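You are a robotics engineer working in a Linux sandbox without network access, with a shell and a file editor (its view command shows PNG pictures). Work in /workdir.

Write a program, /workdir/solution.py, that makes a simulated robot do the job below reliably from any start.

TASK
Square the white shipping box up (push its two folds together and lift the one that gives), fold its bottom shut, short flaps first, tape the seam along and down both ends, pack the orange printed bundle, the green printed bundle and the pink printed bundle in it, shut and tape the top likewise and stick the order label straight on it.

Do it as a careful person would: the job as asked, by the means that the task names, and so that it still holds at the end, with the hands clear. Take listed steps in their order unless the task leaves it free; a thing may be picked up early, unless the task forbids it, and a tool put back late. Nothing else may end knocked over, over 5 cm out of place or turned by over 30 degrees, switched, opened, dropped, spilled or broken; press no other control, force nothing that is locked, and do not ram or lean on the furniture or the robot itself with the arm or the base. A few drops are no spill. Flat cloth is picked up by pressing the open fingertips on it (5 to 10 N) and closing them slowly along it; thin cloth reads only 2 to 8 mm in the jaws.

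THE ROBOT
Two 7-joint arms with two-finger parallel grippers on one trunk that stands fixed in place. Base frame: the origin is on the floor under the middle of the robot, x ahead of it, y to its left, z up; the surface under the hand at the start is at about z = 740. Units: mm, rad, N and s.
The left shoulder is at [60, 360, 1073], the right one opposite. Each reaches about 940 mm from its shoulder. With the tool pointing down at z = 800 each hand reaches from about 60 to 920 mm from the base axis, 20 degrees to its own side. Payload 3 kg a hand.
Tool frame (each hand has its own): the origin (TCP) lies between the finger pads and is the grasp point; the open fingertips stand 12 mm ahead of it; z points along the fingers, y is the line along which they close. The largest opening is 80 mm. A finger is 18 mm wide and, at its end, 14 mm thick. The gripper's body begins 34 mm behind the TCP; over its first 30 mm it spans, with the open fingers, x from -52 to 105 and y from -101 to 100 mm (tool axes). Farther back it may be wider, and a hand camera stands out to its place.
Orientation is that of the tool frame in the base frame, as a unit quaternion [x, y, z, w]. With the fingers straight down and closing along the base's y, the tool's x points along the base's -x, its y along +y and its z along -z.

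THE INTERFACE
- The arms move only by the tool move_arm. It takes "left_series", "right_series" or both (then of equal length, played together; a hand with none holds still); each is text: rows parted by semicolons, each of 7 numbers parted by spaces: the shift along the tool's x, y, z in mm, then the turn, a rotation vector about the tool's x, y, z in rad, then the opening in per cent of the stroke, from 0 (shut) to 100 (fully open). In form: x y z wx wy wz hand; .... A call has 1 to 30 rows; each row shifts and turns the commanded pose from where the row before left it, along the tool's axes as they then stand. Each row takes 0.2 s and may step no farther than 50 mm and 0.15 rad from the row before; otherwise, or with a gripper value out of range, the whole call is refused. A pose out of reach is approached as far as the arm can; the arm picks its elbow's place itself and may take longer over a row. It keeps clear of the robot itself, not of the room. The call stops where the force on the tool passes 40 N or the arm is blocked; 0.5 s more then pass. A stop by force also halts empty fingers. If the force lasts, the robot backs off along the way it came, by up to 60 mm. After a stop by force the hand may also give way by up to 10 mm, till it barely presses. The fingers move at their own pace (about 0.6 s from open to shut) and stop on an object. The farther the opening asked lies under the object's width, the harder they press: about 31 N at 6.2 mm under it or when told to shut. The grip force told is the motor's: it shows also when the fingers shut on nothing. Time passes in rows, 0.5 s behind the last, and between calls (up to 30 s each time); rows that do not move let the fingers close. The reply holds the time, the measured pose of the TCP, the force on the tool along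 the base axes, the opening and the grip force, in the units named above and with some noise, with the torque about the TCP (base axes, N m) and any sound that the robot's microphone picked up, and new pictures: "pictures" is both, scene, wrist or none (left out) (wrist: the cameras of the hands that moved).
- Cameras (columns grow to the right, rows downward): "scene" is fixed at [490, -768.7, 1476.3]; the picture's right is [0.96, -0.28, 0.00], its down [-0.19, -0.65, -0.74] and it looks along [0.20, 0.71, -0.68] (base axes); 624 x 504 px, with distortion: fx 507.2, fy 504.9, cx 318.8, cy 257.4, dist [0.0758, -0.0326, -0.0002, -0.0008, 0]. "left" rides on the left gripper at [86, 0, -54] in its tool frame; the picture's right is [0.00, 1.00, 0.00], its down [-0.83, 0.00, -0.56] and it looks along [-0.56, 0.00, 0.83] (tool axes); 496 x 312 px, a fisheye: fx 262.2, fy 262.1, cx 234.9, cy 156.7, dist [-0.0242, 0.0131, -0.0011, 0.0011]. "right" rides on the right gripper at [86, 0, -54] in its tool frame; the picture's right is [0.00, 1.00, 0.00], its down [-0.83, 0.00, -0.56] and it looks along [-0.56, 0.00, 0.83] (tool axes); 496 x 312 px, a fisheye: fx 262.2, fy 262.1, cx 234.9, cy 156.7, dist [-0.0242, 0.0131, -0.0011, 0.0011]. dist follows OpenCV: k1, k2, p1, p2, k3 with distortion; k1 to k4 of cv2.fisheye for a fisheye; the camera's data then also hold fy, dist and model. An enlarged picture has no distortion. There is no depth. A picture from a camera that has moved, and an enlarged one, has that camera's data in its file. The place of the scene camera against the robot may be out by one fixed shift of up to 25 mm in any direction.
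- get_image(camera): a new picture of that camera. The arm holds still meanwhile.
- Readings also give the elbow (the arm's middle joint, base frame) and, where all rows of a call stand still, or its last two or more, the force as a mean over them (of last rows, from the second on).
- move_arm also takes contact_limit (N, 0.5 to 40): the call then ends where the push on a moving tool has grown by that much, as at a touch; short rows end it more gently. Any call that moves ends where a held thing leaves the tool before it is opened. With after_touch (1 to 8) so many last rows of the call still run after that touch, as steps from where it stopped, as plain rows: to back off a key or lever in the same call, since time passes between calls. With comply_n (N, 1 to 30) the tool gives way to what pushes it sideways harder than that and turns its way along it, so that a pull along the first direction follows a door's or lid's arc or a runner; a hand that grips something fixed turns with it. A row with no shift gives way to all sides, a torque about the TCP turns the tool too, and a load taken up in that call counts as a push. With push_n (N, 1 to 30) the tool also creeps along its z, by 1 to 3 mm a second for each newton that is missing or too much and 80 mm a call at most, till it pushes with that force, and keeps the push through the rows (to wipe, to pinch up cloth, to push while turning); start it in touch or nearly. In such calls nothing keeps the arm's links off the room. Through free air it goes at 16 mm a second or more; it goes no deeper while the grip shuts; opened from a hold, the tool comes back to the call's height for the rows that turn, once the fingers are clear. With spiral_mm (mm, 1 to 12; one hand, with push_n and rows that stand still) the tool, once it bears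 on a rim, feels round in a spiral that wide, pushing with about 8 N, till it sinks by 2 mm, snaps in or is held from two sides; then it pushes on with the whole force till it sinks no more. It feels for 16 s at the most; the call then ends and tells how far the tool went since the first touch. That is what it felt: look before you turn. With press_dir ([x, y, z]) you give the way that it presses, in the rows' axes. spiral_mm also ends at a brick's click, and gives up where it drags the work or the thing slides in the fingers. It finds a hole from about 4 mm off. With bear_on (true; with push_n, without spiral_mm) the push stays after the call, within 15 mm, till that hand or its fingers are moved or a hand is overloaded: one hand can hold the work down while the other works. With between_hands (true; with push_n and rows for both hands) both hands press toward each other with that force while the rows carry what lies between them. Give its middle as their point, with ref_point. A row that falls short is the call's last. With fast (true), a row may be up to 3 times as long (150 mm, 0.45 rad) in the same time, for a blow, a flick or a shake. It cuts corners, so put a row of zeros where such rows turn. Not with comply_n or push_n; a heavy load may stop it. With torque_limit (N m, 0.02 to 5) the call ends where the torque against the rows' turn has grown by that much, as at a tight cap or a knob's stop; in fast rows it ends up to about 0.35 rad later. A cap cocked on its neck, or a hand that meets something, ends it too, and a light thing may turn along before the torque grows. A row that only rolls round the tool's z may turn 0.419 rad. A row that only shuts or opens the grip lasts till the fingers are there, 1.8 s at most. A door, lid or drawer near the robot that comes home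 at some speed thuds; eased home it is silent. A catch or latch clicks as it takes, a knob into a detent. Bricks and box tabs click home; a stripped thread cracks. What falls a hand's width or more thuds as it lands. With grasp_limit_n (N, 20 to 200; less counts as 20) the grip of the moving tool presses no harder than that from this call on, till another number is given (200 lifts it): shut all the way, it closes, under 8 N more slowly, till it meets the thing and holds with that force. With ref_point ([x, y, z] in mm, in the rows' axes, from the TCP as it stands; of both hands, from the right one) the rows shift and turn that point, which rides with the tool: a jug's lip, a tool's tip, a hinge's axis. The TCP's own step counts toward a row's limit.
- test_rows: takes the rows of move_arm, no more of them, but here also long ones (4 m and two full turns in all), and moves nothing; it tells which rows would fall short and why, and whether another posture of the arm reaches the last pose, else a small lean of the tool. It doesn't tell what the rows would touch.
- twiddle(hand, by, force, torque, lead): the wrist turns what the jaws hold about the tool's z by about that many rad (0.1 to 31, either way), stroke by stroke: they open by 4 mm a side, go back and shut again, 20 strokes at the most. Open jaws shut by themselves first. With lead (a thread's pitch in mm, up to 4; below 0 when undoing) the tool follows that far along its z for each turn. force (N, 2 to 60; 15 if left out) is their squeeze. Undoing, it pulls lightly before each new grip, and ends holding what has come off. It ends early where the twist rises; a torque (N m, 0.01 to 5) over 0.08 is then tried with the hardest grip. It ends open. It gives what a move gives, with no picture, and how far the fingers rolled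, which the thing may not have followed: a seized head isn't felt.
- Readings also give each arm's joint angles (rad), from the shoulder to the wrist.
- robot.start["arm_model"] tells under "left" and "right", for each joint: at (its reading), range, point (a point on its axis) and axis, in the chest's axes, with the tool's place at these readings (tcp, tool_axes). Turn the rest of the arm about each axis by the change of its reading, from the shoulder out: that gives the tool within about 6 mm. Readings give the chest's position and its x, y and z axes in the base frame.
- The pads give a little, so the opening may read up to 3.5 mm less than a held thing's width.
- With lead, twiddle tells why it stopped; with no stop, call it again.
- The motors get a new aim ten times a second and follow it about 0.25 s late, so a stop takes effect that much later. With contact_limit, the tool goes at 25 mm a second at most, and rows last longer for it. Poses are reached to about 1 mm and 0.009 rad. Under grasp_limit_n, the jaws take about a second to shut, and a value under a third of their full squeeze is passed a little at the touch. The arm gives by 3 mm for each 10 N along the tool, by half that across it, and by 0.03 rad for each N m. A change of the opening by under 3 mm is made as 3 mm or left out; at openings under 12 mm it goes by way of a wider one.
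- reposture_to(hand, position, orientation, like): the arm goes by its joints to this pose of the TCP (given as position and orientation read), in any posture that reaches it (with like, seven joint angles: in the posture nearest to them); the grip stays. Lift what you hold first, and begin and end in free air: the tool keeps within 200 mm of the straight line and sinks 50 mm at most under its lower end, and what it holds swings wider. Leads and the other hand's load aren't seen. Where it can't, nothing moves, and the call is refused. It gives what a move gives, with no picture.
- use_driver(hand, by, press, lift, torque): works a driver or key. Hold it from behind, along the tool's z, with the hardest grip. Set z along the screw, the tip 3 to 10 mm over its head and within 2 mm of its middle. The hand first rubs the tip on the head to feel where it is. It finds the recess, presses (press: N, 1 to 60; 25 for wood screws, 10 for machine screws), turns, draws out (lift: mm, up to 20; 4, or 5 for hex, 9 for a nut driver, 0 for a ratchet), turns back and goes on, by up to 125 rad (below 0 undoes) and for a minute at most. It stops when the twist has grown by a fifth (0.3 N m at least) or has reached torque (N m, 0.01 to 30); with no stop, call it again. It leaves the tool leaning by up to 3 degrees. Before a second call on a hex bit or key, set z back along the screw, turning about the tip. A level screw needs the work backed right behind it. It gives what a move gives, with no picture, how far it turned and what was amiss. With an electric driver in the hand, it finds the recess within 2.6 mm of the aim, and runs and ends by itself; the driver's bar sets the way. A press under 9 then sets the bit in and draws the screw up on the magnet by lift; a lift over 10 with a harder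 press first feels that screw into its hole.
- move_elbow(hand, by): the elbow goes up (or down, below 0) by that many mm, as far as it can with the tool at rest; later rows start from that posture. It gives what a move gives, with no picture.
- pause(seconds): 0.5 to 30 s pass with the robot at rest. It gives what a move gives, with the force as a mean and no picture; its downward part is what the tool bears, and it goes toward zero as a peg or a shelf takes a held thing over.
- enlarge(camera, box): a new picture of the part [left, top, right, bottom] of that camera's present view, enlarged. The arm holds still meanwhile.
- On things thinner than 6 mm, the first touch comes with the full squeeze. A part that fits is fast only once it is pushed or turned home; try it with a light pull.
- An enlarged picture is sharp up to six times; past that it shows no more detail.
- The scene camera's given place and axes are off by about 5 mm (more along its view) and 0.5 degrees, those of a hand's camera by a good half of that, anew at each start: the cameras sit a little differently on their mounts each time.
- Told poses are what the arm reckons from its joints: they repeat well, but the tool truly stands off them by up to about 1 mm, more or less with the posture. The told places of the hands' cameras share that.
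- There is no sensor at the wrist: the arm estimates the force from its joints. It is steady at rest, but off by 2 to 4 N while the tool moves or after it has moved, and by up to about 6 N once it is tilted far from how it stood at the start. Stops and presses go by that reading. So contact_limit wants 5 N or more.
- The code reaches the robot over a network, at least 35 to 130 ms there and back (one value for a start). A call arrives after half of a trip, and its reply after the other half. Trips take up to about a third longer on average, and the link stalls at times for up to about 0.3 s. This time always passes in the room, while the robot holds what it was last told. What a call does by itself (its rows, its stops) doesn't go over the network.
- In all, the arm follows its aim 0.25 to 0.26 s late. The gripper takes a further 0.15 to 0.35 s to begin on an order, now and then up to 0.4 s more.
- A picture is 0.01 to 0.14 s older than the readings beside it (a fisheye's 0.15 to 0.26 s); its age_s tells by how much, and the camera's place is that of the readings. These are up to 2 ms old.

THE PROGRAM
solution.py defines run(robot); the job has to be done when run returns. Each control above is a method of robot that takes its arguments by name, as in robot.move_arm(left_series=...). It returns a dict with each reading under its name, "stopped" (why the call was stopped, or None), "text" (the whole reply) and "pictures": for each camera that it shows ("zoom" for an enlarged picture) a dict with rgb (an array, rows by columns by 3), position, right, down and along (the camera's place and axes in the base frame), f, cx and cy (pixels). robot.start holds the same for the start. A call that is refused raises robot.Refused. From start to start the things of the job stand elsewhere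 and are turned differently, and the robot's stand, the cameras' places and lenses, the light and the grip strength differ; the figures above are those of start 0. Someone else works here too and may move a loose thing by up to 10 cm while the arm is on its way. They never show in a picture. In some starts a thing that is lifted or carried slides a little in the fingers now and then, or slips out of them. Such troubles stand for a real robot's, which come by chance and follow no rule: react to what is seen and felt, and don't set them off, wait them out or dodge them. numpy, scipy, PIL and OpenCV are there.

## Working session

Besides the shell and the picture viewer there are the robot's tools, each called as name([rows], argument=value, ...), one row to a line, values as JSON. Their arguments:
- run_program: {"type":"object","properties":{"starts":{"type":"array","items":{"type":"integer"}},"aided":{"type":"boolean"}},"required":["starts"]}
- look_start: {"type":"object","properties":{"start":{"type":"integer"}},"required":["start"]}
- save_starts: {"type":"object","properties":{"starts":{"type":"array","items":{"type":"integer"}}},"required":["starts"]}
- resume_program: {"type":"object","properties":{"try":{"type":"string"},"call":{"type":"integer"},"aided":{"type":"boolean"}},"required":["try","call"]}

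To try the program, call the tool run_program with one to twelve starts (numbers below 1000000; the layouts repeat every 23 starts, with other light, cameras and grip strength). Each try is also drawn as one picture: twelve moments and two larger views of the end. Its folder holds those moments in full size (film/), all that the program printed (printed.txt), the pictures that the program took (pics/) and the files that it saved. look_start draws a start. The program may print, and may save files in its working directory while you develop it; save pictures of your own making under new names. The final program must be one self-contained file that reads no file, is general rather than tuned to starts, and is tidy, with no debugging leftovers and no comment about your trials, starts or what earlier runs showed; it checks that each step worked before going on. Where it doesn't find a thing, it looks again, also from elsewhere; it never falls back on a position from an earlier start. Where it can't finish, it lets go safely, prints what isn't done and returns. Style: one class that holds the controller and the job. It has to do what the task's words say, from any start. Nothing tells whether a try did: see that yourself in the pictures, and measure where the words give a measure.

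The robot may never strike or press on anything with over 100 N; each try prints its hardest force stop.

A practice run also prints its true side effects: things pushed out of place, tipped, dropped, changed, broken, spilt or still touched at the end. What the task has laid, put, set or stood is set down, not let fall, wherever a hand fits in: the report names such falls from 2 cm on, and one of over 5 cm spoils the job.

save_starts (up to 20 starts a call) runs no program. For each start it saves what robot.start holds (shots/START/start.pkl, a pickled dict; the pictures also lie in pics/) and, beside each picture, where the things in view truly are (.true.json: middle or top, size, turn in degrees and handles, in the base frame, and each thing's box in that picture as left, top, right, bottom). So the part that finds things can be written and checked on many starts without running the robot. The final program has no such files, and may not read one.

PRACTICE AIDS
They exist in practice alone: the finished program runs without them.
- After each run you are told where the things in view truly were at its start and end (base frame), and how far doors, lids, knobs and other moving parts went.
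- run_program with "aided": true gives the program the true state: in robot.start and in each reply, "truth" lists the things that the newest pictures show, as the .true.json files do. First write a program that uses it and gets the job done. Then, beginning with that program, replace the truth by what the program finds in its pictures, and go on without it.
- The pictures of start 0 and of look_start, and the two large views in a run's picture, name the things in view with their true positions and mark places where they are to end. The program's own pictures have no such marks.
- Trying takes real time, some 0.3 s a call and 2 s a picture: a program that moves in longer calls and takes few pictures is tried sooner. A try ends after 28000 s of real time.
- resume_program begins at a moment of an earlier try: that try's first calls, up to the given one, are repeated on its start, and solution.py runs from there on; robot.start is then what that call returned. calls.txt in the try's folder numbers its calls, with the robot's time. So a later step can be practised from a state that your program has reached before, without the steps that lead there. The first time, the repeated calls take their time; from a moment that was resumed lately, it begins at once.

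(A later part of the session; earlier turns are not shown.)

```bash
cd /workdir && sed -n 840,1260p solution.py
```

```text
            return room + 3 * tightest - abs(spot[1] - 20.0) / 10

        return max((np.array([self.table_edge + 77.0, y, -90.0]) for y in np.arange(-180.0, 160.0, 5.0)), key=merit)

    def lay_out(self):
        """Slide the flat box under two fingertips to where both folds are free."""
        def press(hand, spot, height):
            centre, u, _ = axes(spot, height)
            return resting(centre - SIDE[hand] * 120.0 * u, Z, downward(-SIDE[hand] * u))

        for _ in range(4):
            goal = self.place_for_flat()
            if np.all(np.abs(self.box - goal) < [12.0, 20.0, 3.0]):
                return
            self.travel(900.0, *(press(hand, self.box, 770.0) for hand in HANDS))
            self.both(press, [(self.box, 770.0)])
            self.both(press, [(self.box, TABLE + 4.0)], step=5.0, settle=2)
            self.both(press, [(goal, TABLE + 4.0)], step=8.0, swing=2.0, settle=1)
            self.both(press, [(goal, 770.0)], step=10.0)
            self.box = goal
            self.look_at_box('flat')
        raise RuntimeError('the flat box does not slide into place')

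    def open_flat(self):
        """Push the folds together, lift the one that gives and bend the creases past square."""
        if self.state == 'flat':
            self.lay_out()
        centre, u, _ = axes(self.box, TABLE + 3.0)
        first = max(2.0, self.corner)
        hinge = centre + (LONG - WIDE * cos(first)) / 2 * u

        def on_fold(hand, long_up, short_up, squeeze, lean=0.0, slide=0.0, lift=0.0):
            pivot = hinge + slide * u + lift * Z
            short = cos(short_up) * u + sin(short_up) * Z
            folds = {'left': pivot + LONG * (sin(long_up) * Z - cos(long_up) * u), 'right': pivot + WIDE * short}
            inward = SIDE[hand] * unit(folds['right'] - folds['left'])
            spread = long_up + short_up
            point = folds[hand] + (squeeze - 1.2 * CARD * sin(spread / 2)) * inward
            if hand == 'left':
                rotation, above_tip = downward(-u, lean), 1.0
                point = point + np.interp(spread, [60, 100], [0, 8]) * short
            else:
                rotation, above_tip = downward(u, np.interp(spread, [100, 142], [0, 13])), 4.0
            return point + rotation @ [FINGER_HALF, 0.0, above_tip - TIP], rotation, 0.0

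        rising = [(0, 6, 10), (0, 12, 9), (0, 20, 6), (4, 22, 6)]
        lifting = [(10, 30, 3), (15, 35, 3), (25, 45, 3, 10, 10), (35, 55, 3, 20, 25), (42, 65, 3, 28, 35),
                   (46, 74, 3, 35, 35), (50, 80, 3, 40, 35), (55, 87, 3, 47, 35)]
        self.both(on_fold, [(0, first, -9, 0, 0, 120 + first), (0, first, -9, 0, 0, 30)])
        self.both(on_fold, [(0, first, -9)], step=8.0)
        self.both(on_fold, [(0, first, 10)], step=3.0, settle=1)
        for stages, step in (rising, 4.0), (lifting, 8.0):
            ahead = [stage for stage in stages if stage[0] + stage[1] > first]
            self.both(on_fold, ahead or [(0, first, 10)], step=step)
        self.wait(30)
        self.both(on_fold, [(49, 84, 2, 41, 35), (42, 81, 2, 35, 35), (30, 77, 2, 28, 35), (20, 73, 2, 20, 35),
                            (10, 69, 2, 12, 35), (1, 65, 2, 8, 35)], step=8.0, settle=1)
        self.move(left=shifted(self.aim['left'], -14 * u), right=on_fold('right', 1, 65, -12, 0, 35), step=4.0)
        self.move(left=shifted(self.aim['left'], 200 * Z - 10 * u),
                  right=shifted(self.aim['right'], 30 * u + 150 * Z), step=20.0)
        self.box = np.array([*(hinge - 70.0 * u)[:2], self.box[2]])

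    @staticmethod
    def clamp(point, outward, axis, roll, tilt):
        """Open fingertips against a wall; at roll 0 the camera is up and the wrist raised by tilt."""
        rotation = turn(axis, roll) @ frame(-cos(tilt) * outward - sin(tilt) * Z, Z)
        return point - rotation @ [FINGER_HALF * np.clip(tilt / 7.0, -1, 1), 0.0, TIP], rotation, 75.0

    def unclamp(self):
        """Lower the box between the hands until it stands, and part them."""
        self.move(*(shifted(self.aim[hand], -150.0 * Z) for hand in HANDS), step=5.0, contact_limit=8, may_stop=True)
        self.move(*(shifted(self.aim[hand], 40.0 * SIDE[hand] * Y) for hand in HANDS), step=5.0, may_stop=True)

    def stand_up(self):
        """Take the lying sleeve between both hands and stand it on its top flaps."""
        centre, u, n = axes(self.box)
        start = centre + 80.0 * (1 / sin(self.corner) - 1) * cos(self.corner) * u
        goal = np.array([self.table_edge + 97.0, np.clip(-10.0, centre[1] - 60.0, centre[1] + 60.0), self.box[2]])
        end = axes(goal)[0] + 32.0 * n

        def on_end(hand, part, apart, lift=0.0):
            height = 129.0 * sin(90 * part) + 112.0 * cos(90 * part) + 12.0 * min(1, 8 * part, 8 * (1 - part))
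            middle = start + (end - start) * part + (TABLE + 2.0 + height + lift) * Z
            return self.clamp(middle - SIDE[hand] * apart * u, -SIDE[hand] * u, -u, 90 * part - 60, 25.0)

        for hand in HANDS:
            self.rise(1100.0, hand)
            self.repose(hand, on_end(hand, 0, 260.0, 270.0), 'tip')
        self.both(on_end, [(0, 200.0, 60.0), (0, 180.0)], step=30.0)
        for apart in 144.0, 139.0, 135.0, 132.0, 129.0:
            self.both(on_end, [(0, apart)], step=4.0, settle=1)
            if max(np.linalg.norm(self.force(hand)) for hand in HANDS) > 27.0:
                break
        self.put_down = self.unclamp
        if apart > 132.0:
            raise RuntimeError('the sleeve jams between the hands')
        self.both(on_end, [(part, apart) for part in np.linspace(0, 1, 17)], settle=1)
        self.put_down = None
        self.both(on_end, [(1, 165.0)], step=4.0)
        self.both(on_end, [(1, 240.0, 150.0)])
        self.box = goal
        self.go_home()

    def on_long_flap(self, hand, spot, corner, height, opening):
        """The waypoint for pinching a long flap of the upturned box from above."""
        centre, u, n = axes(spot, height)
        across = sin(corner) * n + cos(corner) * u
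        point = centre + SIDE[hand] * ((WIDE + CARD) / 2 * across - 90.0 * u)
        return point, downward(-SIDE[hand] * u, 10.0), opening

    def take_long_flaps(self, corner):
        spot = self.box
        self.move(*(shifted(self.aim[hand], (1040.0 - self.aim[hand][0][2]) * Z) for hand in HANDS))
        self.travel(1040.0, *(self.on_long_flap(hand, spot, corner, 1040.0, 50.0) for hand in HANDS))
        self.both(self.on_long_flap, [(spot, corner, 1010.0, 50.0)])
        self.both(self.on_long_flap, [(spot, corner, 974.0, 50.0)], step=5.0, contact_limit=12)
        self.grip(0.0, *HANDS)
        if min(map(self.width, HANDS)) < 0.8:
            raise RuntimeError('the long flaps are not in the fingers')
        self.both(self.on_long_flap, [(spot, corner, 984.0, 0.0)], step=5.0)

    def leave_long_flaps(self):
        self.move(*(shifted(self.aim[hand], -10.0 * Z) for hand in HANDS), step=5.0, settle=1)
        self.grip(60.0, *HANDS)
        self.rise(1040.0, step=25.0)

    def square(self):
        """Shear the standing box by its long flaps until it stays square by itself."""
        def shear(*corners):
            self.both(self.on_long_flap, [(self.box, corner, 984.0, 0.0) for corner in np.linspace(*corners, 8)],
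                      step=8.0, settle=1)

        for attempt in range(4):
            if abs(self.corner - 90.0) < 3.0:
                return
            farthest = 132.0 if attempt and self.corner < 90.0 else self.corner
            self.take_long_flaps(self.corner)
            shear(self.corner, farthest)
            self.wait(30 if attempt else 1)
            shear(farthest, 90.0)
            self.leave_long_flaps()
            self.look_at_box('upturned')
        raise RuntimeError('the box does not stay square')

    # ------------------------------------------------------------ folding

    def fold_short_bottom(self):
        """Press both short flaps far into the upturned box, so that they stay shut."""
        self.square()
        centre, u, n = axes(self.box, CREASES['bottom'][0])

        def on_flap(hand, inward, up):
            point = centre - SIDE[hand] * (LONG / 2 - inward + 40.0) * u + up * Z
            return point + TIP * Z, downward(-n), 100.0

        self.travel(1040.0, *(on_flap(hand, -26, 50) for hand in HANDS))
        self.both(on_flap, [(-26, 50)])
        self.both(on_flap, [(8, 45), (20, 25), (22, 0), (19, -20), (15, -36)], step=6.0, settle=1)
        self.wait(30)
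        self.both(on_flap, [(22, 0), (20, 60), (10, 150)], step=12.0)

    def place_for_box(self):
        """Where the right arm can tape both ends, and the hands and the spread flaps have room."""
        def cost(spot):
            crowding = (max(0.0, 18.0 - clearance(spot, HALF_LONG, HALF_WIDE, self.things))
                        + max(0.0, 10.0 - clearance(spot, LONG / 2, HALF_WIDE + FLAP, {'gun': gun}))
                        + max(0.0, self.things['gun'][1] + 243.0 - spot[1]))
            return (sum(self.grasp_for(colour, self.things[colour], spot)[0] for colour in COLOURS)
                    + 8 * crowding + abs(spot[1] + 70.0) / 5)

        def turned(x, y):
            arm = [x, y] - SHOULDER['right'][:2]
            return np.array([x, y, bearing(arm) - 41.0 - max(0.0, np.linalg.norm(arm) - 690.0) / 6])

        gun = self.things['gun'] + self.shift_for_gun()
        ahead = np.clip(655.0, self.table_edge + 110.0, self.table_edge + 130.0)
        return min((turned(ahead, aside) for aside in np.arange(-140.0, 41.0, 10.0)), key=cost)

    def carry_box(self):
        """Carry the upturned box by its long flaps to where the rest of the job is done."""
        def carry():
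            self.take_long_flaps(90.0)
            self.put_down = self.leave_long_flaps
            way = np.linspace(self.box, goal, 15)
            self.both(self.on_long_flap, [(spot, 90.0, 984.0, 0.0) for spot in way], step=20.0)
            self.box = goal.copy()
            self.release()

        def arrived():
            self.look_at_box('half shut')
            return np.all(np.abs(self.box - goal) < [12.0, 15.0, 4.0])

        goal = self.place_for_box()
        self.persist(carry, arrived)

    def behind_long_flap(self, hand, end, shut, reach, lean, gap=0.0):
        """Shut fingers on a long flap's outside, reach mm from its crease; shut is 0 upright, 90 closed."""
        centre, u, n = axes(self.box, CREASES[end][1])
        out = SIDE[hand] * n
        rotation = downward(out, lean)
        crease = centre + (WIDE / 2 + CARD / 2) * out + 45.0 * u
        flap, normal = cos(shut) * Z - sin(shut) * out, sin(shut) * Z + cos(shut) * out
        if shut < -lean:
            edge = crease + FLAP * flap + (CARD / 2 + gap) * rotation[:, 0]
            return edge + rotation @ [FINGER_HALF, 0.0, FLAP - reach - TIP], rotation, 0.0
        return resting(crease + reach * flap + (CARD / 2 + gap) * normal, normal, rotation)

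    def fold_long(self, end):
        """Shut both long flaps at once."""
        def on_flap(hand, *stage):
            return self.behind_long_flap(hand, end, *stage)

        self.travel(1040.0, *(on_flap(hand, 0, 62, 15, 18) for hand in HANDS))
        self.both(on_flap, [(0, 62, 15, 14)], step=30.0)
        self.both(on_flap, [(shut, np.interp(shut, [45, 90], [62, 48]), 15 + shut / 9, -shut / 45)
                            for shut in range(0, 91, 10)], step=6.0, settle=1)

    def on_seam(self, end, along, aside, swivel, lean, gap, opening):
        """The left hand's waypoint for holding the shut flaps; swivel 0 has the wrist aside, 90 at the near end."""
        centre, u, n = axes(self.box, CREASES[end][1] + CARD / 2 + gap)
        return resting(centre + along * u + aside * n, Z, downward(turn(Z, swivel) @ n, lean), opening)

    def take_over_flaps(self, end):
        """Set the left hand astride the seam's near end, so that it holds both flaps and frees the right."""
        def astride(shut, gap=0.0):
            return self.on_seam(end, -112, 58 * (1 - sin(shut)), 90, 8, 58 * cos(shut) + gap, 60)

        self.move(right=self.behind_long_flap('right', end, 90, 48, 25, -6), step=3.0)
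        self.move(left=[self.behind_long_flap('left', end, shut, 50, 25, 3) for shut in (75, 60, 45, 30, 15)]
                  + [self.behind_long_flap('left', end, 10, 110, 25, 20)], step=10.0)
        self.move(left=[shifted(astride(0, 60), 60 * axes(self.box)[2]), astride(0, 40), astride(10)], step=25.0)
        self.move(left=[astride(shut) for shut in range(20, 81, 10)] + [astride(90, -7)], step=5.0, settle=1)
        self.move(right=shifted(self.aim['right'], 60 * Z), step=15.0)
        self.look_at_held_flaps(end)

    def fold_short_top(self):
        """Press both short flaps far in at once, so that the box does not slide; the left wrist leans aside."""
        centre, u, _ = axes(self.box, CREASES['top'][0])

        def on_flap(hand, inward, up):
            point = centre - SIDE[hand] * (LONG / 2 - inward - FINGER_HALF) * u + up * Z
            return resting(point, Z, reaching(hand, point + TIP * Z, downward(-u, 21.0 * (hand == 'left')))[1])

        self.go_home()
        self.travel(970.0, *(on_flap(hand, -38, 100) for hand in HANDS))
        self.both(on_flap, [(-38, 100)])
        self.both(on_flap, [(-38, 61)], step=5.0, contact_limit=10)
        self.both(on_flap, [(0, 58), (16, 42), (22, 15), (22, -7)], step=6.0)
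        self.both(on_flap, [(22, -19)], step=4.0, settle=1, contact_limit=20, may_stop=True)
        self.wait(30)
        self.both(on_flap, [(22, 0), (20, 60), (10, 120)], step=12.0)

    def over_shorts(self, height, aside=-25.0):
        """The right hand's waypoint with its fingertips between the short top flaps and its body across them."""
        centre, _, n = axes(self.box, height + TIP)
        return centre + aside * n, downward(-n), 0.0

    def hold_short_top(self):
        """Press the short flaps down; the fingers first push aside a bundle that lies on top of the others."""
        for aside in -25.0, -62.0, 3.0:
            self.move(right=self.over_shorts(830.0, aside), step=15.0, settle=1)
            if self.move(right=self.over_shorts(791.0, aside), step=4.0, settle=1, contact_limit=12, may_stop=True):
                self.move(right=self.over_shorts(791.0), step=3.0)
                return self.press('right', 25.0, 12.0)
            self.move(right=self.over_shorts(830.0, aside), step=15.0)
        raise RuntimeError('the bundles lie too high')

    def fold_spread(self):
        """Shut the spread flaps; the right hand keeps the short ones down till the first lies over them."""
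        def on_long(hand, *stage):
            return self.behind_long_flap(hand, 'top', *stage)

        self.travel(950.0, left=on_long('left', -79, 66, 25, 20), right=self.over_shorts(900.0))
        self.hold_short_top()
        raising = [(shut, 66, 25, -1) for shut in range(-79, 1, 10)]
        self.move(left=on_long('left', -79, 66, 25, 15), step=20.0)
        self.move(left=[on_long('left', *stage) for stage in raising]
                  + [on_long('left', shut, 62, 25 + shut / 2, -1) for shut in range(10, 41, 10)], step=6.0, settle=1)
        self.move(right=[self.over_shorts(900.0), self.over_shorts(960.0, -125.0)], step=15.0)
        self.move(left=[on_long('left', shut, 78 - 0.4 * shut, 57 - 0.3 * shut, -2) for shut in range(50, 91, 10)],
                  step=6.0, settle=1)
        self.move(right=[shifted(on_long('right', -79, 66, 25, 20), 100.0 * Z), on_long('right', -79, 66, 25, 15)],
                  step=20.0)
        self.move(right=[on_long('right', *stage) for stage in raising]
                  + [on_long('right', shut, np.interp(shut, [40, 90], [62, 48]), 25, -2) for shut in range(10, 91, 10)],
                  step=6.0, settle=1)

    # ------------------------------------------------------------ taping

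    def on_gun(self, lift, opening=None, back=0.0):
        centre, u, _ = axes(self.things['gun'], GUN_HEIGHT + lift)
        return centre + turn(Z, bearing(u)) @ GUN_GRIP - back * u, downward(-u, GUN_LEAN), opening

    def gun_route(self):
        """The way from the lying gun to where it hangs head down by the box; the jaws stay level."""
        centre, u, n = axes(self.box, 1150.0)
        start, end = self.on_gun(300.0), centre + 147.0 * u - 96.0 * n
        route = [self.on_gun(20.0), start]
        for part, yawed, pitch in (0.3, 0.35, 0), (0.6, 0.7, 0), (0.8, 0.9, 15), (1, 1, 35), (1, 1, 90):
            yaw = (1 - yawed) * self.things['gun'][2] + yawed * (self.box[2] - 90.0)
            route.append((start[0] + (end - start[0]) * part, turn(Z, yaw) @ turn(Y, pitch) @ downward(-X, GUN_LEAN)))
        return route

    def shift_for_gun(self, *boxes):
        """The least that the gun has to be slid for the hand to come down clear of the label feeder and the box."""
        def room(name, shift):
            return min(clearance(*block, {name: gun + shift}) for block in blocks)

        gun, label = self.things['gun'], self.things['label']
        blocks = [(label, *LABEL / 2), (label + FEEDER_BEHIND * axes(label)[1], *FEEDER / 2),
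                  *((box, HALF_LONG, HALF_WIDE) for box in boxes)]
        tight = min(3.0, room('gun', 0.0))
        for distance, angle in product(range(0, 160, 4), range(90, 271, 30)):
            shift = distance * turn(Z, angle) @ axes(gun)[1]
            way = [part * shift for part in (0.1, 0.4, 0.7, 1.0)]
            if room('hand on gun', shift) > 3.0 and all(room('gun', on) >= tight for on in way):
                return shift
        raise RuntimeError('there is no room for the hand at the tape gun')

    def right_gun(self):
        """Turn the fallen gun over: held by the handle's end, it swings through between the jaws."""
        def on_end(spot, camera, up, ahead=0.0, lean=0.0):
            centre, u, _ = axes(spot, GUN_HEIGHT + up)
            return centre + (ahead - 42.0) * u, downward(camera * u, lean)

        fallen, place = self.things['gun'], self.gun_place
        self.travel(900.0, right=(*on_end(fallen, -1, 0.0), 70.0))
        self.move(right=on_end(fallen, -1, 60.0))
        self.move(right=on_end(fallen, -1, 0.0), step=5.0, settle=1, contact_limit=12)
        self.grip(0.0, 'right')
        if not self.holds('right', GUN_HANDLE):
            raise RuntimeError('the tape gun is not in the fingers')
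        self.move(right=on_end(fallen, -1, 380.0, 60.0), step=12.0, settle=1)
        self.move(right=on_end(place, -1, 380.0, 60.0, 60.0), step=15.0, swing=5.0, settle=2)
        self.travel(1100.0, right=on_end(place, 1, 380.0, 150.0), step=15.0, swing=6.0)
        self.move(right=[on_end(place, 1, GUN_SWING * sin(angle), GUN_SWING * (1 - cos(angle)))
                         for angle in range(70, -1, -10)], step=10.0, settle=1)
        self.things['gun'] = place

    def make_room_at_gun(self):
        """Find the gun, right it, and slide it by its roll until the hand has room at the handle."""
        for _ in range(5):
            self.look_at('gun', 1030.0)
            if self.overturned['gun']:
                with suppress(RuntimeError):
                    self.right_gun()
                self.grip(70.0, 'right')
                continue
            shift = self.shift_for_gun(self.box)
            if not shift.any():
                return
            hub = axes(self.things['gun'])[0] + turn(Z, self.things['gun'][2]) @ GUN_HUB
            press = resting(hub, Z, reaching('right', hub + TIP * Z, downward(-axes(self.box)[2]))[1])
            self.drag('gun', 'right', press, shift + 5.0 * unit(shift))
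        raise RuntimeError('the tape gun cannot be laid ready')

    def grip_gun(self):
        """Shut the right hand on the gun's handle; tell whether it is in the fingers."""
        self.make_room_at_gun()
        self.travel(900.0, right=self.on_gun(0.0, 70.0, 9.0))
        if not (self.move(right=self.on_gun(50.0, back=9.0), settle=1, may_stop=True) and self.sees_gun_below()
                and self.move(right=self.on_gun(0.0, back=9.0), step=5.0, settle=1, contact_limit=12, may_stop=True)):
            return False
        self.grip(36.0, 'right')
        self.move(right=self.on_gun(0.0, back=-4.0), step=2.0, settle=1, may_stop=True)
        self.grip(0.0, 'right')
        in_hand = downward(-X, GUN_LEAN).T
        self.held = in_hand @ (ROLLER - GUN_GRIP), in_hand
        return self.holds('right', GUN_HANDLE)

    def fetch_gun(self):
        """Bring the gun, anew if it slips, while the left hand keeps the flaps down.

        Any stop of the right hand also slackens the left, which therefore takes up its hold again.
        """
        hold, self.gun_place, lifted = self.aim['left'], self.things['gun'], False
        for _ in range(5):
            self.go_home('right')
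            self.move(left=hold, step=3.0)
            if self.grip_gun():
                self.gun_place = self.gun_place if lifted else self.things['gun']
                self.put_down, lifted = self.lay_gun, True
                if self.move(right=self.gun_route(), step=15.0, swing=5.0, settle=1, may_stop=True):
                    self.true_up('right')
                    self.move(left=hold, step=3.0, settle=1)
                    return
                self.release()
            self.move(left=hold, right=(None, None, 70.0), step=2.0, settle=4, may_stop=True)
        raise RuntimeError('the tape gun does not stay in the hand')

    def lay_gun(self):
        """Lay the gun down at its place, if it is still in the hand."""
        self.things['gun'] = self.gun_place
        route = self.gun_route()[::-1]
        for attempt in range(3):
            if not self.holds('right', GUN_HANDLE):
                break
            nearest = Rotation.from_matrix([self.aim['right'][1].T @ stage[1] for stage in route]).magnitude().argmin()
            self.rise(1060.0, 'right', step=15.0, may_stop=True)
            if attempt:
                self.repose('right', self.on_gun(340.0), 'home')
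            if self.move(right=route[-2 if attempt else nearest:], step=15.0, swing=5.0, may_stop=True):
                self.move(right=self.on_gun(0.0), step=4.0, settle=1, may_stop=True)
                break
        self.grip(70.0, 'right')
        self.held = self.put_down = None
        self.rise(900.0, 'right', step=25.0)

    def return_gun(self):
        """Put the gun back, picking it up first if it has slipped on the way."""
        if self.held is None and not self.grip_gun():
            raise RuntimeError('the tape gun is not in the fingers')
        self.lay_gun()

    def with_gun(self, end, along, up, lean=0.0, twist=0.0):
        """The waypoint that puts the roller's axis over the seam.

        Lean tips the handle toward the robot. Twist turns the hand further about itself, which loads
        the roller against a wall even where the handle pries the jaws apart.
        """
        centre, u, n = axes(self.box, CREASES[end][1] + CARD / 2)
```

```bash
cd /workdir && sed -n 1260,1671p solution.py
```

```text
        centre, u, n = axes(self.box, CREASES[end][1] + CARD / 2)
        rotation = turn(n, -lean) @ frame(-n, -Z) @ self.held[1].T
        return centre + along * u + up * Z - rotation @ self.held[0], turn(n, -twist) @ rotation

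    def roller(self, end):
        """How far along the seam and how high over it the roller is, by the pose that the arm tells."""
        (place, rotation), (centre, u, _) = self.pose('right'), axes(self.box, CREASES[end][1] + CARD / 2)
        return (place + rotation @ self.held[0] - centre) @ np.column_stack([u, Z])

    def tape_far_end(self, end):
        """Stick the tape to the far end and roll it up over the edge."""
        at, face, n = partial(self.with_gun, end), HALF_LONG + ROLLER_RADIUS, axes(self.box)[2]
        lean = next((lean for lean in range(-8, 8, 2) if stretch('right', at(face + 10, -TAPE_END, lean)) < REACH), 8)
        self.move(right=at(face + 12, 30), step=15.0, swing=5.0)
        for enough in 0.85, 1.1, 1.4:
            self.move(right=at(face + 12, -TAPE_END, lean), step=12.0, swing=4.0)
            self.move(right=at(face + 6, -TAPE_END, lean), step=5.0, settle=2)
            self.heard, free = '', self.torque('right') @ n
            for twist in np.linspace(0.0, -10.0 * enough, 5):
                self.move(right=at(face - 7, -TAPE_END, lean, twist), step=3.0, swing=1.0, settle=2)
                if free - self.torque('right') @ n > enough:
                    break
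            self.move(right=at(face - 7, -8, lean, twist), step=3.0)
            if self.hears('rip'):
                self.move(right=[at(face - 7, 4, lean / 2), at(face - 7, 20), at(HALF_LONG - 10, 20)],
                          step=3.0, swing=2.0, settle=2)
                return
            self.move(right=at(face + 12, -8, lean), step=5.0, swing=2.0)
        raise RuntimeError('the tape does not stick to the far end')

    def tape_seam(self, end):
        """Roll along the seam, with the left hand going round behind the roller.

        The height at which the roller meets the flaps tells how far the gun has crept in the jaws.
        """
        at, free, height = partial(self.with_gun, end), self.force('right')[2], 20.0
        while self.force('right')[2] - free < 6.0:
            height -= 2.0
            if height < -6.0:
                raise RuntimeError('the tape gun does not meet the flaps')
            self.move(right=at(HALF_LONG - 10, height), settle=2)
        crept = self.roller(end)[1] - ROLLER_RADIUS + 0.4
        self.held = self.held[0] + crept * self.held[1][:, 0], self.held[1]
        self.move(right=at(75, 8.5, -6), step=8.0, swing=2.0)
        self.move(left=[shifted(self.aim['left'], shift) for shift in (30 * Z, 60 * Z + 200 * axes(self.box)[2])])
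        self.hold_box_top(end, 10.0)
        self.heard = ''
        stages = (0, 0), (-40, 10), (-80, 20), (3 - HALF_LONG, 30)
        self.move(right=[at(along, 8.5 - lean / 25, lean) for along, lean in stages], step=8.0)
        if self.hears('snap') or not self.hears('rip'):
            raise RuntimeError('the tape does not run along the seam')

    def tape_near_end(self, end):
        """Swing the handle down round the near edge and roll the tape down; return how far in the roller is pushed."""
        at, face, u = partial(self.with_gun, end), -HALF_LONG - ROLLER_RADIUS, axes(self.box)[1]
        swung = [at(3 - HALF_LONG - 22 * sin(over), 21 * cos(over) - 11, np.interp(over, [0, 90], [30, END_LEAN]))
                 for over in range(15, 91, 15)]
        self.move(right=swung, step=12.0, swing=4.0, settle=2)
        for enough in 6.0, 8.0, 10.0:
            self.heard, free = '', self.force('right') @ u
            for push in range(1, 14, 2):
                self.move(right=at(face + push, -11, END_LEAN), step=3.0, settle=2)
                if free - self.force('right') @ u > enough:
                    break
            self.heard = ''
            self.move(right=at(face + push + 1, -TAPE_END, END_LEAN), step=3.0, settle=2)
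            if self.hears('rip'):
                return push
            self.move(right=[at(face - 7, up, END_LEAN) for up in (-TAPE_END, -11)], step=5.0, settle=2)
        raise RuntimeError('the tape does not stick to the near end')

    def cut_tape(self, end, push):
        """Tip the blade against the near end until the tape is heard to part."""
        at, along = partial(self.with_gun, end), push - 1 - HALF_LONG - ROLLER_RADIUS
        self.move(right=at(along, 2 - TAPE_END, 46), step=10.0, swing=3.0, settle=2)
        self.heard = ''
        for lean, twist in (40, 0), (38, 3), (37, 6), (36, 9), (35, 12), (32, 12):
            self.move(right=at(along, 2 - TAPE_END, lean, twist), step=10.0, swing=3.0, settle=2)
            if 'snap' in self.heard:
                break
        self.move(right=at(along - 50, 2 - TAPE_END, lean), step=5.0, swing=2.0)
        self.leave_box_top()
        self.move(right=[at(along - 50, 60, lean), at(-100, 70, 15)], step=15.0, swing=5.0)
        if not self.hears('snap'):
            raise RuntimeError('the tape is not cut')

    def tape(self, end):
        """Run one strip up the far end, along the seam and down the near end, and cut it."""
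        self.fetch_gun()
        self.tape_far_end(end)
        self.tape_seam(end)
        self.cut_tape(end, self.tape_near_end(end))
        try:
            self.persist(self.return_gun, self.sees_gun_back)
        except RuntimeError as error:
            print('Could not put the tape gun back: %s.' % error)
            self.let_go()
        self.look_at_box(end + ' shut')
        if not self.sees_tape(end):
            raise RuntimeError('the tape is not seen along the seam')

    def seal(self, end):
        """Shut the long flaps and tape them; after a mishap, start again from how they have sprung back."""
        for _ in range(3):
            try:
                if self.state == 'spread':
                    self.fold_spread()
                else:
                    self.fold_long(end)
                self.wait(30)
                self.take_over_flaps(end)
                return self.tape(end)
            except RuntimeError as error:
                trouble = str(error)
                self.let_go()
            self.look_at_box(self.state, end + ' ajar', end + ' shut')
        raise RuntimeError(trouble)

    def hold_box_top(self, end, along):
        """Come from the side and press on the left flap with the left hand."""
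        beside = self.on_seam(end, along, 58, 0, 35, 30, 20)
        self.move(left=[shifted(beside, 140 * axes(self.box)[2] + 40 * Z), beside])
        self.move(left=self.on_seam(end, along, 58, 0, 35, -9, 20), step=6.0, settle=1)

    def leave_box_top(self):
        self.move(left=[shifted(self.aim['left'], shift) for shift in (30 * Z, 100 * Z + 150 * Y - 30 * X)], step=25.0)
        self.go_home('left')

    # ------------------------------------------------------------ packing

    def turn_over(self):
        """Take the box between both hands and roll it onto its taped bottom."""
        centre, _, n = axes(self.box)

        def on_wall(hand, height, apart, part, back=0.0):
            point = centre + height * Z + SIDE[hand] * apart * n - back * X
            return self.clamp(point, SIDE[hand] * n, n, 180 * (part - 1), 58 * part - 22)

        for hand in HANDS:
            self.rise(1100.0, hand)
            self.repose(hand, on_wall(hand, 1130.0, 200.0, 0, 70.0), 'turn')
        self.both(on_wall, [(970.0, 140.0, 0), (853.0, 100.0, 0)], step=30.0)
        self.both(on_wall, [(853.0, HALF_WIDE - 6, 0)], step=4.0, settle=2)
        self.put_down = self.unclamp
        self.both(on_wall, [(935.0, HALF_WIDE - 6, 0)], step=10.0)
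        self.both(on_wall, [(935.0, HALF_WIDE - 6, part) for part in np.linspace(0, 1, 33)])
        self.both(on_wall, [(822.0, HALF_WIDE - 6, 1)], step=10.0, settle=1)
        self.both(on_wall, [(800.0, HALF_WIDE - 6, 1)], step=3.0, settle=2, contact_limit=14, may_stop=True)
        self.put_down = None
        self.move(*(shifted(self.aim[hand], 23.0 * SIDE[hand] * n) for hand in HANDS), step=4.0)
        self.both(on_wall, [(950.0, 200.0, 1)])
        self.go_home()

    def spread(self):
        """Bend the long top flaps outward, to give the hand room."""
        centre, _, n = axes(self.box, CREASES['top'][1])

        def on_flap(hand, outward, up, lean=0.0):
            tip = centre + SIDE[hand] * (WIDE / 2 + CARD / 2 + outward) * n + up * Z
            rotation = downward(SIDE[hand] * n, lean)
            return tip - TIP * rotation[:, 2], rotation, 0.0

        self.travel(970.0, *(on_flap(hand, -22, 120, 15) for hand in HANDS))
        self.both(on_flap, [(-22, 58, 15)], step=20.0)
        self.both(on_flap, [(-5, 58, 12), (15, 52, 8), (30, 38, 4), (38, 18), (36, 0)], step=6.0)
        self.both(on_flap, [(32, -18), (27, -32)], step=5.0, settle=3, contact_limit=20, may_stop=True)
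        self.both(on_flap, [(36, 0), (38, 70), (60, 130)], step=10.0)

    def faults(self, hand, waypoint, box):
        """By how much a hand that is low over the table exceeds what the arm can do and the room that it has."""
        joint = last_joint(hand, waypoint)
        room = hand_clearance(waypoint, {'box': box, 'label': self.things['label']})
        excesses = [stretch(hand, waypoint) - REACH - 6.0, joint - 105.0, -200.0 - joint, (10.0 - room) / 2]
        return np.maximum(excesses, 0.0).sum()

    def grasp_for(self, colour, spot, box):
        """Choose how to take a bundle; return cost and faults, the hand, its pose and the bundle's pose in it."""
        others, choices = {name: where for name, where in self.things.items() if name != colour}, []
        for hand, flip, (pitch, roll, off_centre) in product(HANDS, (0.0, 180.0), GRASPS):
            centre, far, _ = axes([*spot[:2], spot[2] + flip], TABLE + 12.0)
            tip, rotation = centre - off_centre * far, turn(far, roll) @ downward(far, pitch, -far)
            place, rotation = reaching(hand, tip - TIP * rotation[:, 2], rotation)
            lift = max(0.0, np.abs(rotation[2, :2]) @ [FINGER_HALF, 42.0] - 9.0)
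            grip, lean = (place + lift * Z, rotation), np.degrees(np.arccos(-rotation[2, 2]))
            lying = rotation.T @ frame(np.cross(rotation[:, 1], far), far)
            held = lying @ [off_centre, 0.0, 2.0 - lift] + TIP * Z, lying
            faults = (self.faults(hand, grip, box) + max(0.0, lean - 18.0)
                      + max(0.0, 4.0 - clearance([*tip[:2], spot[2]], FINGER_HALF, 42.0, others)))
            cost = lean + off_centre / 3 + 10 * (hand == 'right') + stretch(hand, grip) / 100 + 5 * faults
            choices.append((cost, faults, hand, grip, held))
        return min(choices, key=lambda choice: choice[0])

    def drag_for(self, colour):
        """Choose how to slide a bundle to a better place; return the cost, the hand, its waypoint and the shift."""
        spot, choices = self.things[colour], []
        centre, u, _ = axes(spot, TABLE + SECTIONS[0][1])
        others = {'box': self.box, **{name: where for name, where in self.things.items() if name != colour}}
        for (along, heading), distance in product(DRAGS, (50.0, 90.0, 130.0)):
            shift = distance * turn(Z, heading) @ u
            way = [spot + part * shift for part in (0.0, 0.5, 1.0)]
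            room = [min(5.0, clearance(on, BUNDLE_LONG / 2, SECTIONS[0][0] / 2, others)) for on in way]
            beyond = way[2][0] + abs(u[0]) * BUNDLE_LONG / 2 - self.table_edge - TABLE_DEEP
            if min(room) < room[0] or way[2][0] < self.table_edge + 60.0 or min(beyond, shift[0]) > 10.0:
                continue
            cost = self.grasp_for(colour, way[2], self.box)[0] + distance / 10
            for hand, camera, lean in product(HANDS, range(0, 360, 90), (0.0, 15.0)):
                point = centre + along * u
                press = resting(point, Z, reaching(hand, point + TIP * Z, downward(turn(Z, camera) @ u, lean))[1])
                faults = sum(self.faults(hand, shifted(press, part * shift), self.box) for part in (0, 1))
                choices.append((cost + 5 * faults + stretch(hand, press) / 100, hand, press, shift))
        return min(choices, key=lambda choice: choice[0], default=(np.inf,))

    def pick_bundle(self, colour):
        """Lift a bundle off the table, sliding it first to where the hand has room; return the hand that has it."""
        for attempt in range(3):
            self.go_home()
            self.look_at(colour, 1000.0)
            cost, faults, hand, grip, held = self.grasp_for(colour, self.things[colour], self.box)
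            drag = self.drag_for(colour) if faults > 3.0 and attempt < 2 else (np.inf,)
            if drag[0] > cost + 10.0:
                break
            self.go_home()
            self.drag(colour, *drag[1:])
        self.go_home(HANDS[hand == 'left'])
        self.travel(960.0, **{hand: (*grip, 70.0)})
        self.move(**{hand: shifted(grip, 110.0 * Z)}, step=30.0, settle=1)
        self.move(**{hand: grip}, step=5.0, settle=1, contact_limit=10)
        self.grip(0.0, hand)
        if not self.section(hand):
            raise RuntimeError('the %s bundle is not in the fingers' % colour)
        self.held = held[0] + (self.section(hand)[1] - SECTIONS[0][1]) / 2 * held[1][:, 2], held[1]
        self.put_down = partial(self.return_bundle, hand, grip)
        self.move(**{hand: shifted(grip, 30.0 * Z)}, step=8.0)
        self.rise(990.0, hand, step=20.0)
        return hand

    def return_bundle(self, hand, grip):
        """Lay the bundle, if it is still in the hand, where it was taken from."""
        if self.section(hand):
            self.travel(990.0, **{hand: grip}, step=20.0, swing=5.0)
            self.move(**{hand: shifted(grip, 60.0 * Z)}, step=20.0)
            self.move(**{hand: grip}, step=5.0, contact_limit=8, may_stop=True)

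    def with_bundle(self, aside, height, roll):
        """The waypoint that has the held bundle's middle over the box, its far end a little down."""
        centre, u, n = axes(self.box, height)
        rotation = turn(u, roll) @ turn(n, 9.0) @ frame(Z, u) @ self.held[1].T
        return centre + aside * n - rotation @ self.held[0], rotation

    def lay_in(self, colour):
        """Lay a bundle in the box; the second one also nudges the first against the wall."""
        enter, leave, roll = {'orange': (40, 40, 8), 'green': (-16, 13, 0), 'pink': (-40, -40, -8)}[colour]
        hand = self.pick_bundle(colour)
        self.travel(990.0, **{hand: self.with_bundle(enter, 960.0, roll)}, step=20.0, swing=5.0, settle=1)
        self.look_at_held_bundle(hand, colour)
        self.move(**{hand: self.with_bundle(enter, 950.0, roll)}, step=12.0, swing=4.0)
        self.move(**{hand: self.with_bundle(enter, 815.0, roll)}, step=12.0)
        self.move(**{hand: self.with_bundle(enter, 775.0, roll)}, step=4.0, contact_limit=5, may_stop=True)
        if leave != enter:
            nudge = [shifted(self.aim[hand], 3.0 * Z + aside * axes(self.box)[2]) for aside in (0, leave - enter)]
            self.move(**{hand: nudge}, step=3.0, settle=1)
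        self.grip(60.0, hand)
        self.held = self.put_down = None
        self.rise(990.0, hand, step=20.0)

    def pack(self, colour):
        faces = {colour} | ({'plain'} - self.faces_in_box())
        self.persist(partial(self.lay_in, colour), partial(self.sees_in_box, faces))
        del self.things[colour]

    # ------------------------------------------------------------ labelling

    @staticmethod
    def with_label(point, forward, pitch, opening):
        """Fingers pointing forward and down by pitch, closing from above and below."""
        return point, frame(cos(pitch) * forward - sin(pitch) * Z, np.cross(Z, forward)), opening

    def peel_label(self):
        """Pinch the label's free end and lift it off the feeder."""
        self.look_at('label', 1020.0)
        centre, forward, _ = axes(self.things['label'], LABEL_HEIGHT)
        bar = centre - 36.0 * forward

        def at_bar(back, up, pitch, opening):
            return self.with_label(bar + up * Z - back * (cos(32) * forward - sin(32) * Z), forward, pitch, opening)

        self.travel(950.0, right=at_bar(130, 80, 90, 50.0))
        self.move(right=[at_bar(98, 22, 32, 50.0), at_bar(48, 2, 32, 50.0)], step=25.0, swing=5.0)
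        self.move(right=at_bar(18, 2, 32, 50.0), step=4.0, settle=1, contact_limit=12)
        self.move(right=at_bar(18, 7, 32, 50.0), step=3.0)
        self.grip(0.0, 'right')
        self.move(right=at_bar(22, 20, 32, 0.0), step=3.0)
        self.move(right=at_bar(18, 122, 32, 0.0), step=5.0)
        self.move(right=at_bar(70, 190, 45, 0.0), step=15.0, swing=5.0, settle=1)

    def fetch_label(self):
        for _ in range(3):
            with suppress(RuntimeError):
                self.peel_label()
                if not self.sees_label_on_feeder():
                    return
            self.let_go()
        raise RuntimeError('the label does not come off the feeder')

    def lay_label(self):
        """Lay the label along one flap from its far edge; hold the box while the fingers pull off the glue."""
        self.watch_box('left')
        centre, u, n = axes(self.box, CREASES['top'][1] + CARD / 2)

        def over_box(along, up, pitch, opening=0.0):
            return self.with_label(centre + along * u - LABEL_ASIDE * n + up * Z, u, pitch, opening)

        self.repose('right', over_box(-15, 210, 45), 'label')
        self.move(right=over_box(-7, 120, 45), step=15.0, settle=3)
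        self.move(right=over_box(-7, 86, 45), step=3.0, settle=2)
        self.move(right=[over_box(57 - 105.5 * cos(angle), 105.5 * sin(angle), pitch)
                         for angle, pitch in ((45, 46), (35, 50), (25, 56), (18, 62))], step=4.0, settle=2)
        self.hold_box_top('top', 75.0)
        self.grip(25.0, 'right')
        self.move(right=[over_box(-60, 33, 70, 25.0), over_box(-80, 38, 80, 25.0)], step=3.0)
        self.move(right=over_box(-90, 100, 90, 25.0), step=8.0, settle=1)
        self.leave_box_top()
        self.look('right')

    def rub_label(self):
        centre, u, n = axes(self.box, CREASES['top'][1] + CARD / 2)
        spots = [resting(centre + along * u - LABEL_ASIDE * n, Z, downward(n)) for along in range(42, -43, -28)]
        self.go_home('left')
        self.rise(920.0, 'right')
        self.travel(920.0, right=spots[0])
        for spot in spots:
            self.move(right=shifted(spot, 6.0 * Z), step=10.0, settle=1)
            self.move(right=shifted(spot, -3.0 * Z), step=1.5, settle=2, may_stop=True)
            self.move(right=shifted(spot, 10.0 * Z), step=5.0)

    def stick_label(self):
        """Bring the label onto the box, anew if it stays on a finger, and rub it down."""
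        self.go_home('left')
        self.fetch_label()
        for _ in range(3):
            self.lay_label()
            self.grip(0.0, 'right')
            if self.label_on_box()[0] > 0.4:
                return self.persist(self.rub_label, self.sees_label_straight)
            self.rise(1040.0, 'right', step=15.0)
        raise RuntimeError('the label does not stay on the box')

    # ------------------------------------------------------------ the job

    def release(self):
        """Put down what is being carried."""
        put_down, self.put_down = self.put_down, None
        if put_down:
            with suppress(RuntimeError):
                put_down()

    def let_go(self):
        """Put down what is being carried, open the hands and take them out of the way."""
        self.release()
        self.held = None
        self.move(*((None, None, max(60.0, self.opening[hand])) for hand in HANDS), settle=4, may_stop=True)
        self.go_home()

    def persist(self, step, is_done):
        """Try a step until it is seen to be done, letting go after a mishap."""
        trouble = 'it has no effect'
        for _ in range(4):
            try:
                step()
            except RuntimeError as error:
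                trouble = str(error)
                self.let_go()
            if is_done():
                return
        raise RuntimeError(trouble)

    def advance(self, step, result):
        """Try a step until the box is seen in the state that it leads to."""
        self.persist(step, partial(self.sees_box, result, self.state))

    def steps(self):
        return [('find the things', self.survey),
                ('open the flat box', partial(self.persist, self.open_flat, self.sees_open_sleeve)),
                ('stand it bottom up', partial(self.advance, self.stand_up, 'upturned')),
                ('fold the short bottom flaps', partial(self.advance, self.fold_short_bottom, 'half shut')),
                ('carry it to its place', self.carry_box),
                ('shut and tape the bottom', partial(self.seal, 'bottom')),
                ('turn it over', partial(self.advance, self.turn_over, 'upright')),
                ('spread the top flaps', partial(self.advance, self.spread, 'spread')),
                *(('pack the %s bundle' % colour, partial(self.pack, colour)) for colour in COLOURS),
                ('fold the short top flaps', partial(self.persist, self.fold_short_top, self.sees_bundles_covered)),
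                ('shut and tape the top', partial(self.seal, 'top')),
                ('stick the label on', self.stick_label),
                ('take the hands away', self.go_home)]

    def work(self):
        steps = self.steps()
        for index, (name, step) in enumerate(steps):
            try:
                step()
            except (RuntimeError, self.robot.Refused) as error:
                print('Could not %s: %s.' % (name, error))
                print('Not done:', ', '.join(left for left, _ in steps[index:]) + '.')
                with suppress(RuntimeError, self.robot.Refused):
                    self.let_go()
                return
        print('The box is packed, taped and labelled.')


def run(robot):
    Packer(robot).work()
```

```bash
cd /workdir && cp solution.py dev/final_v120.py
```

```text
(no output)
```

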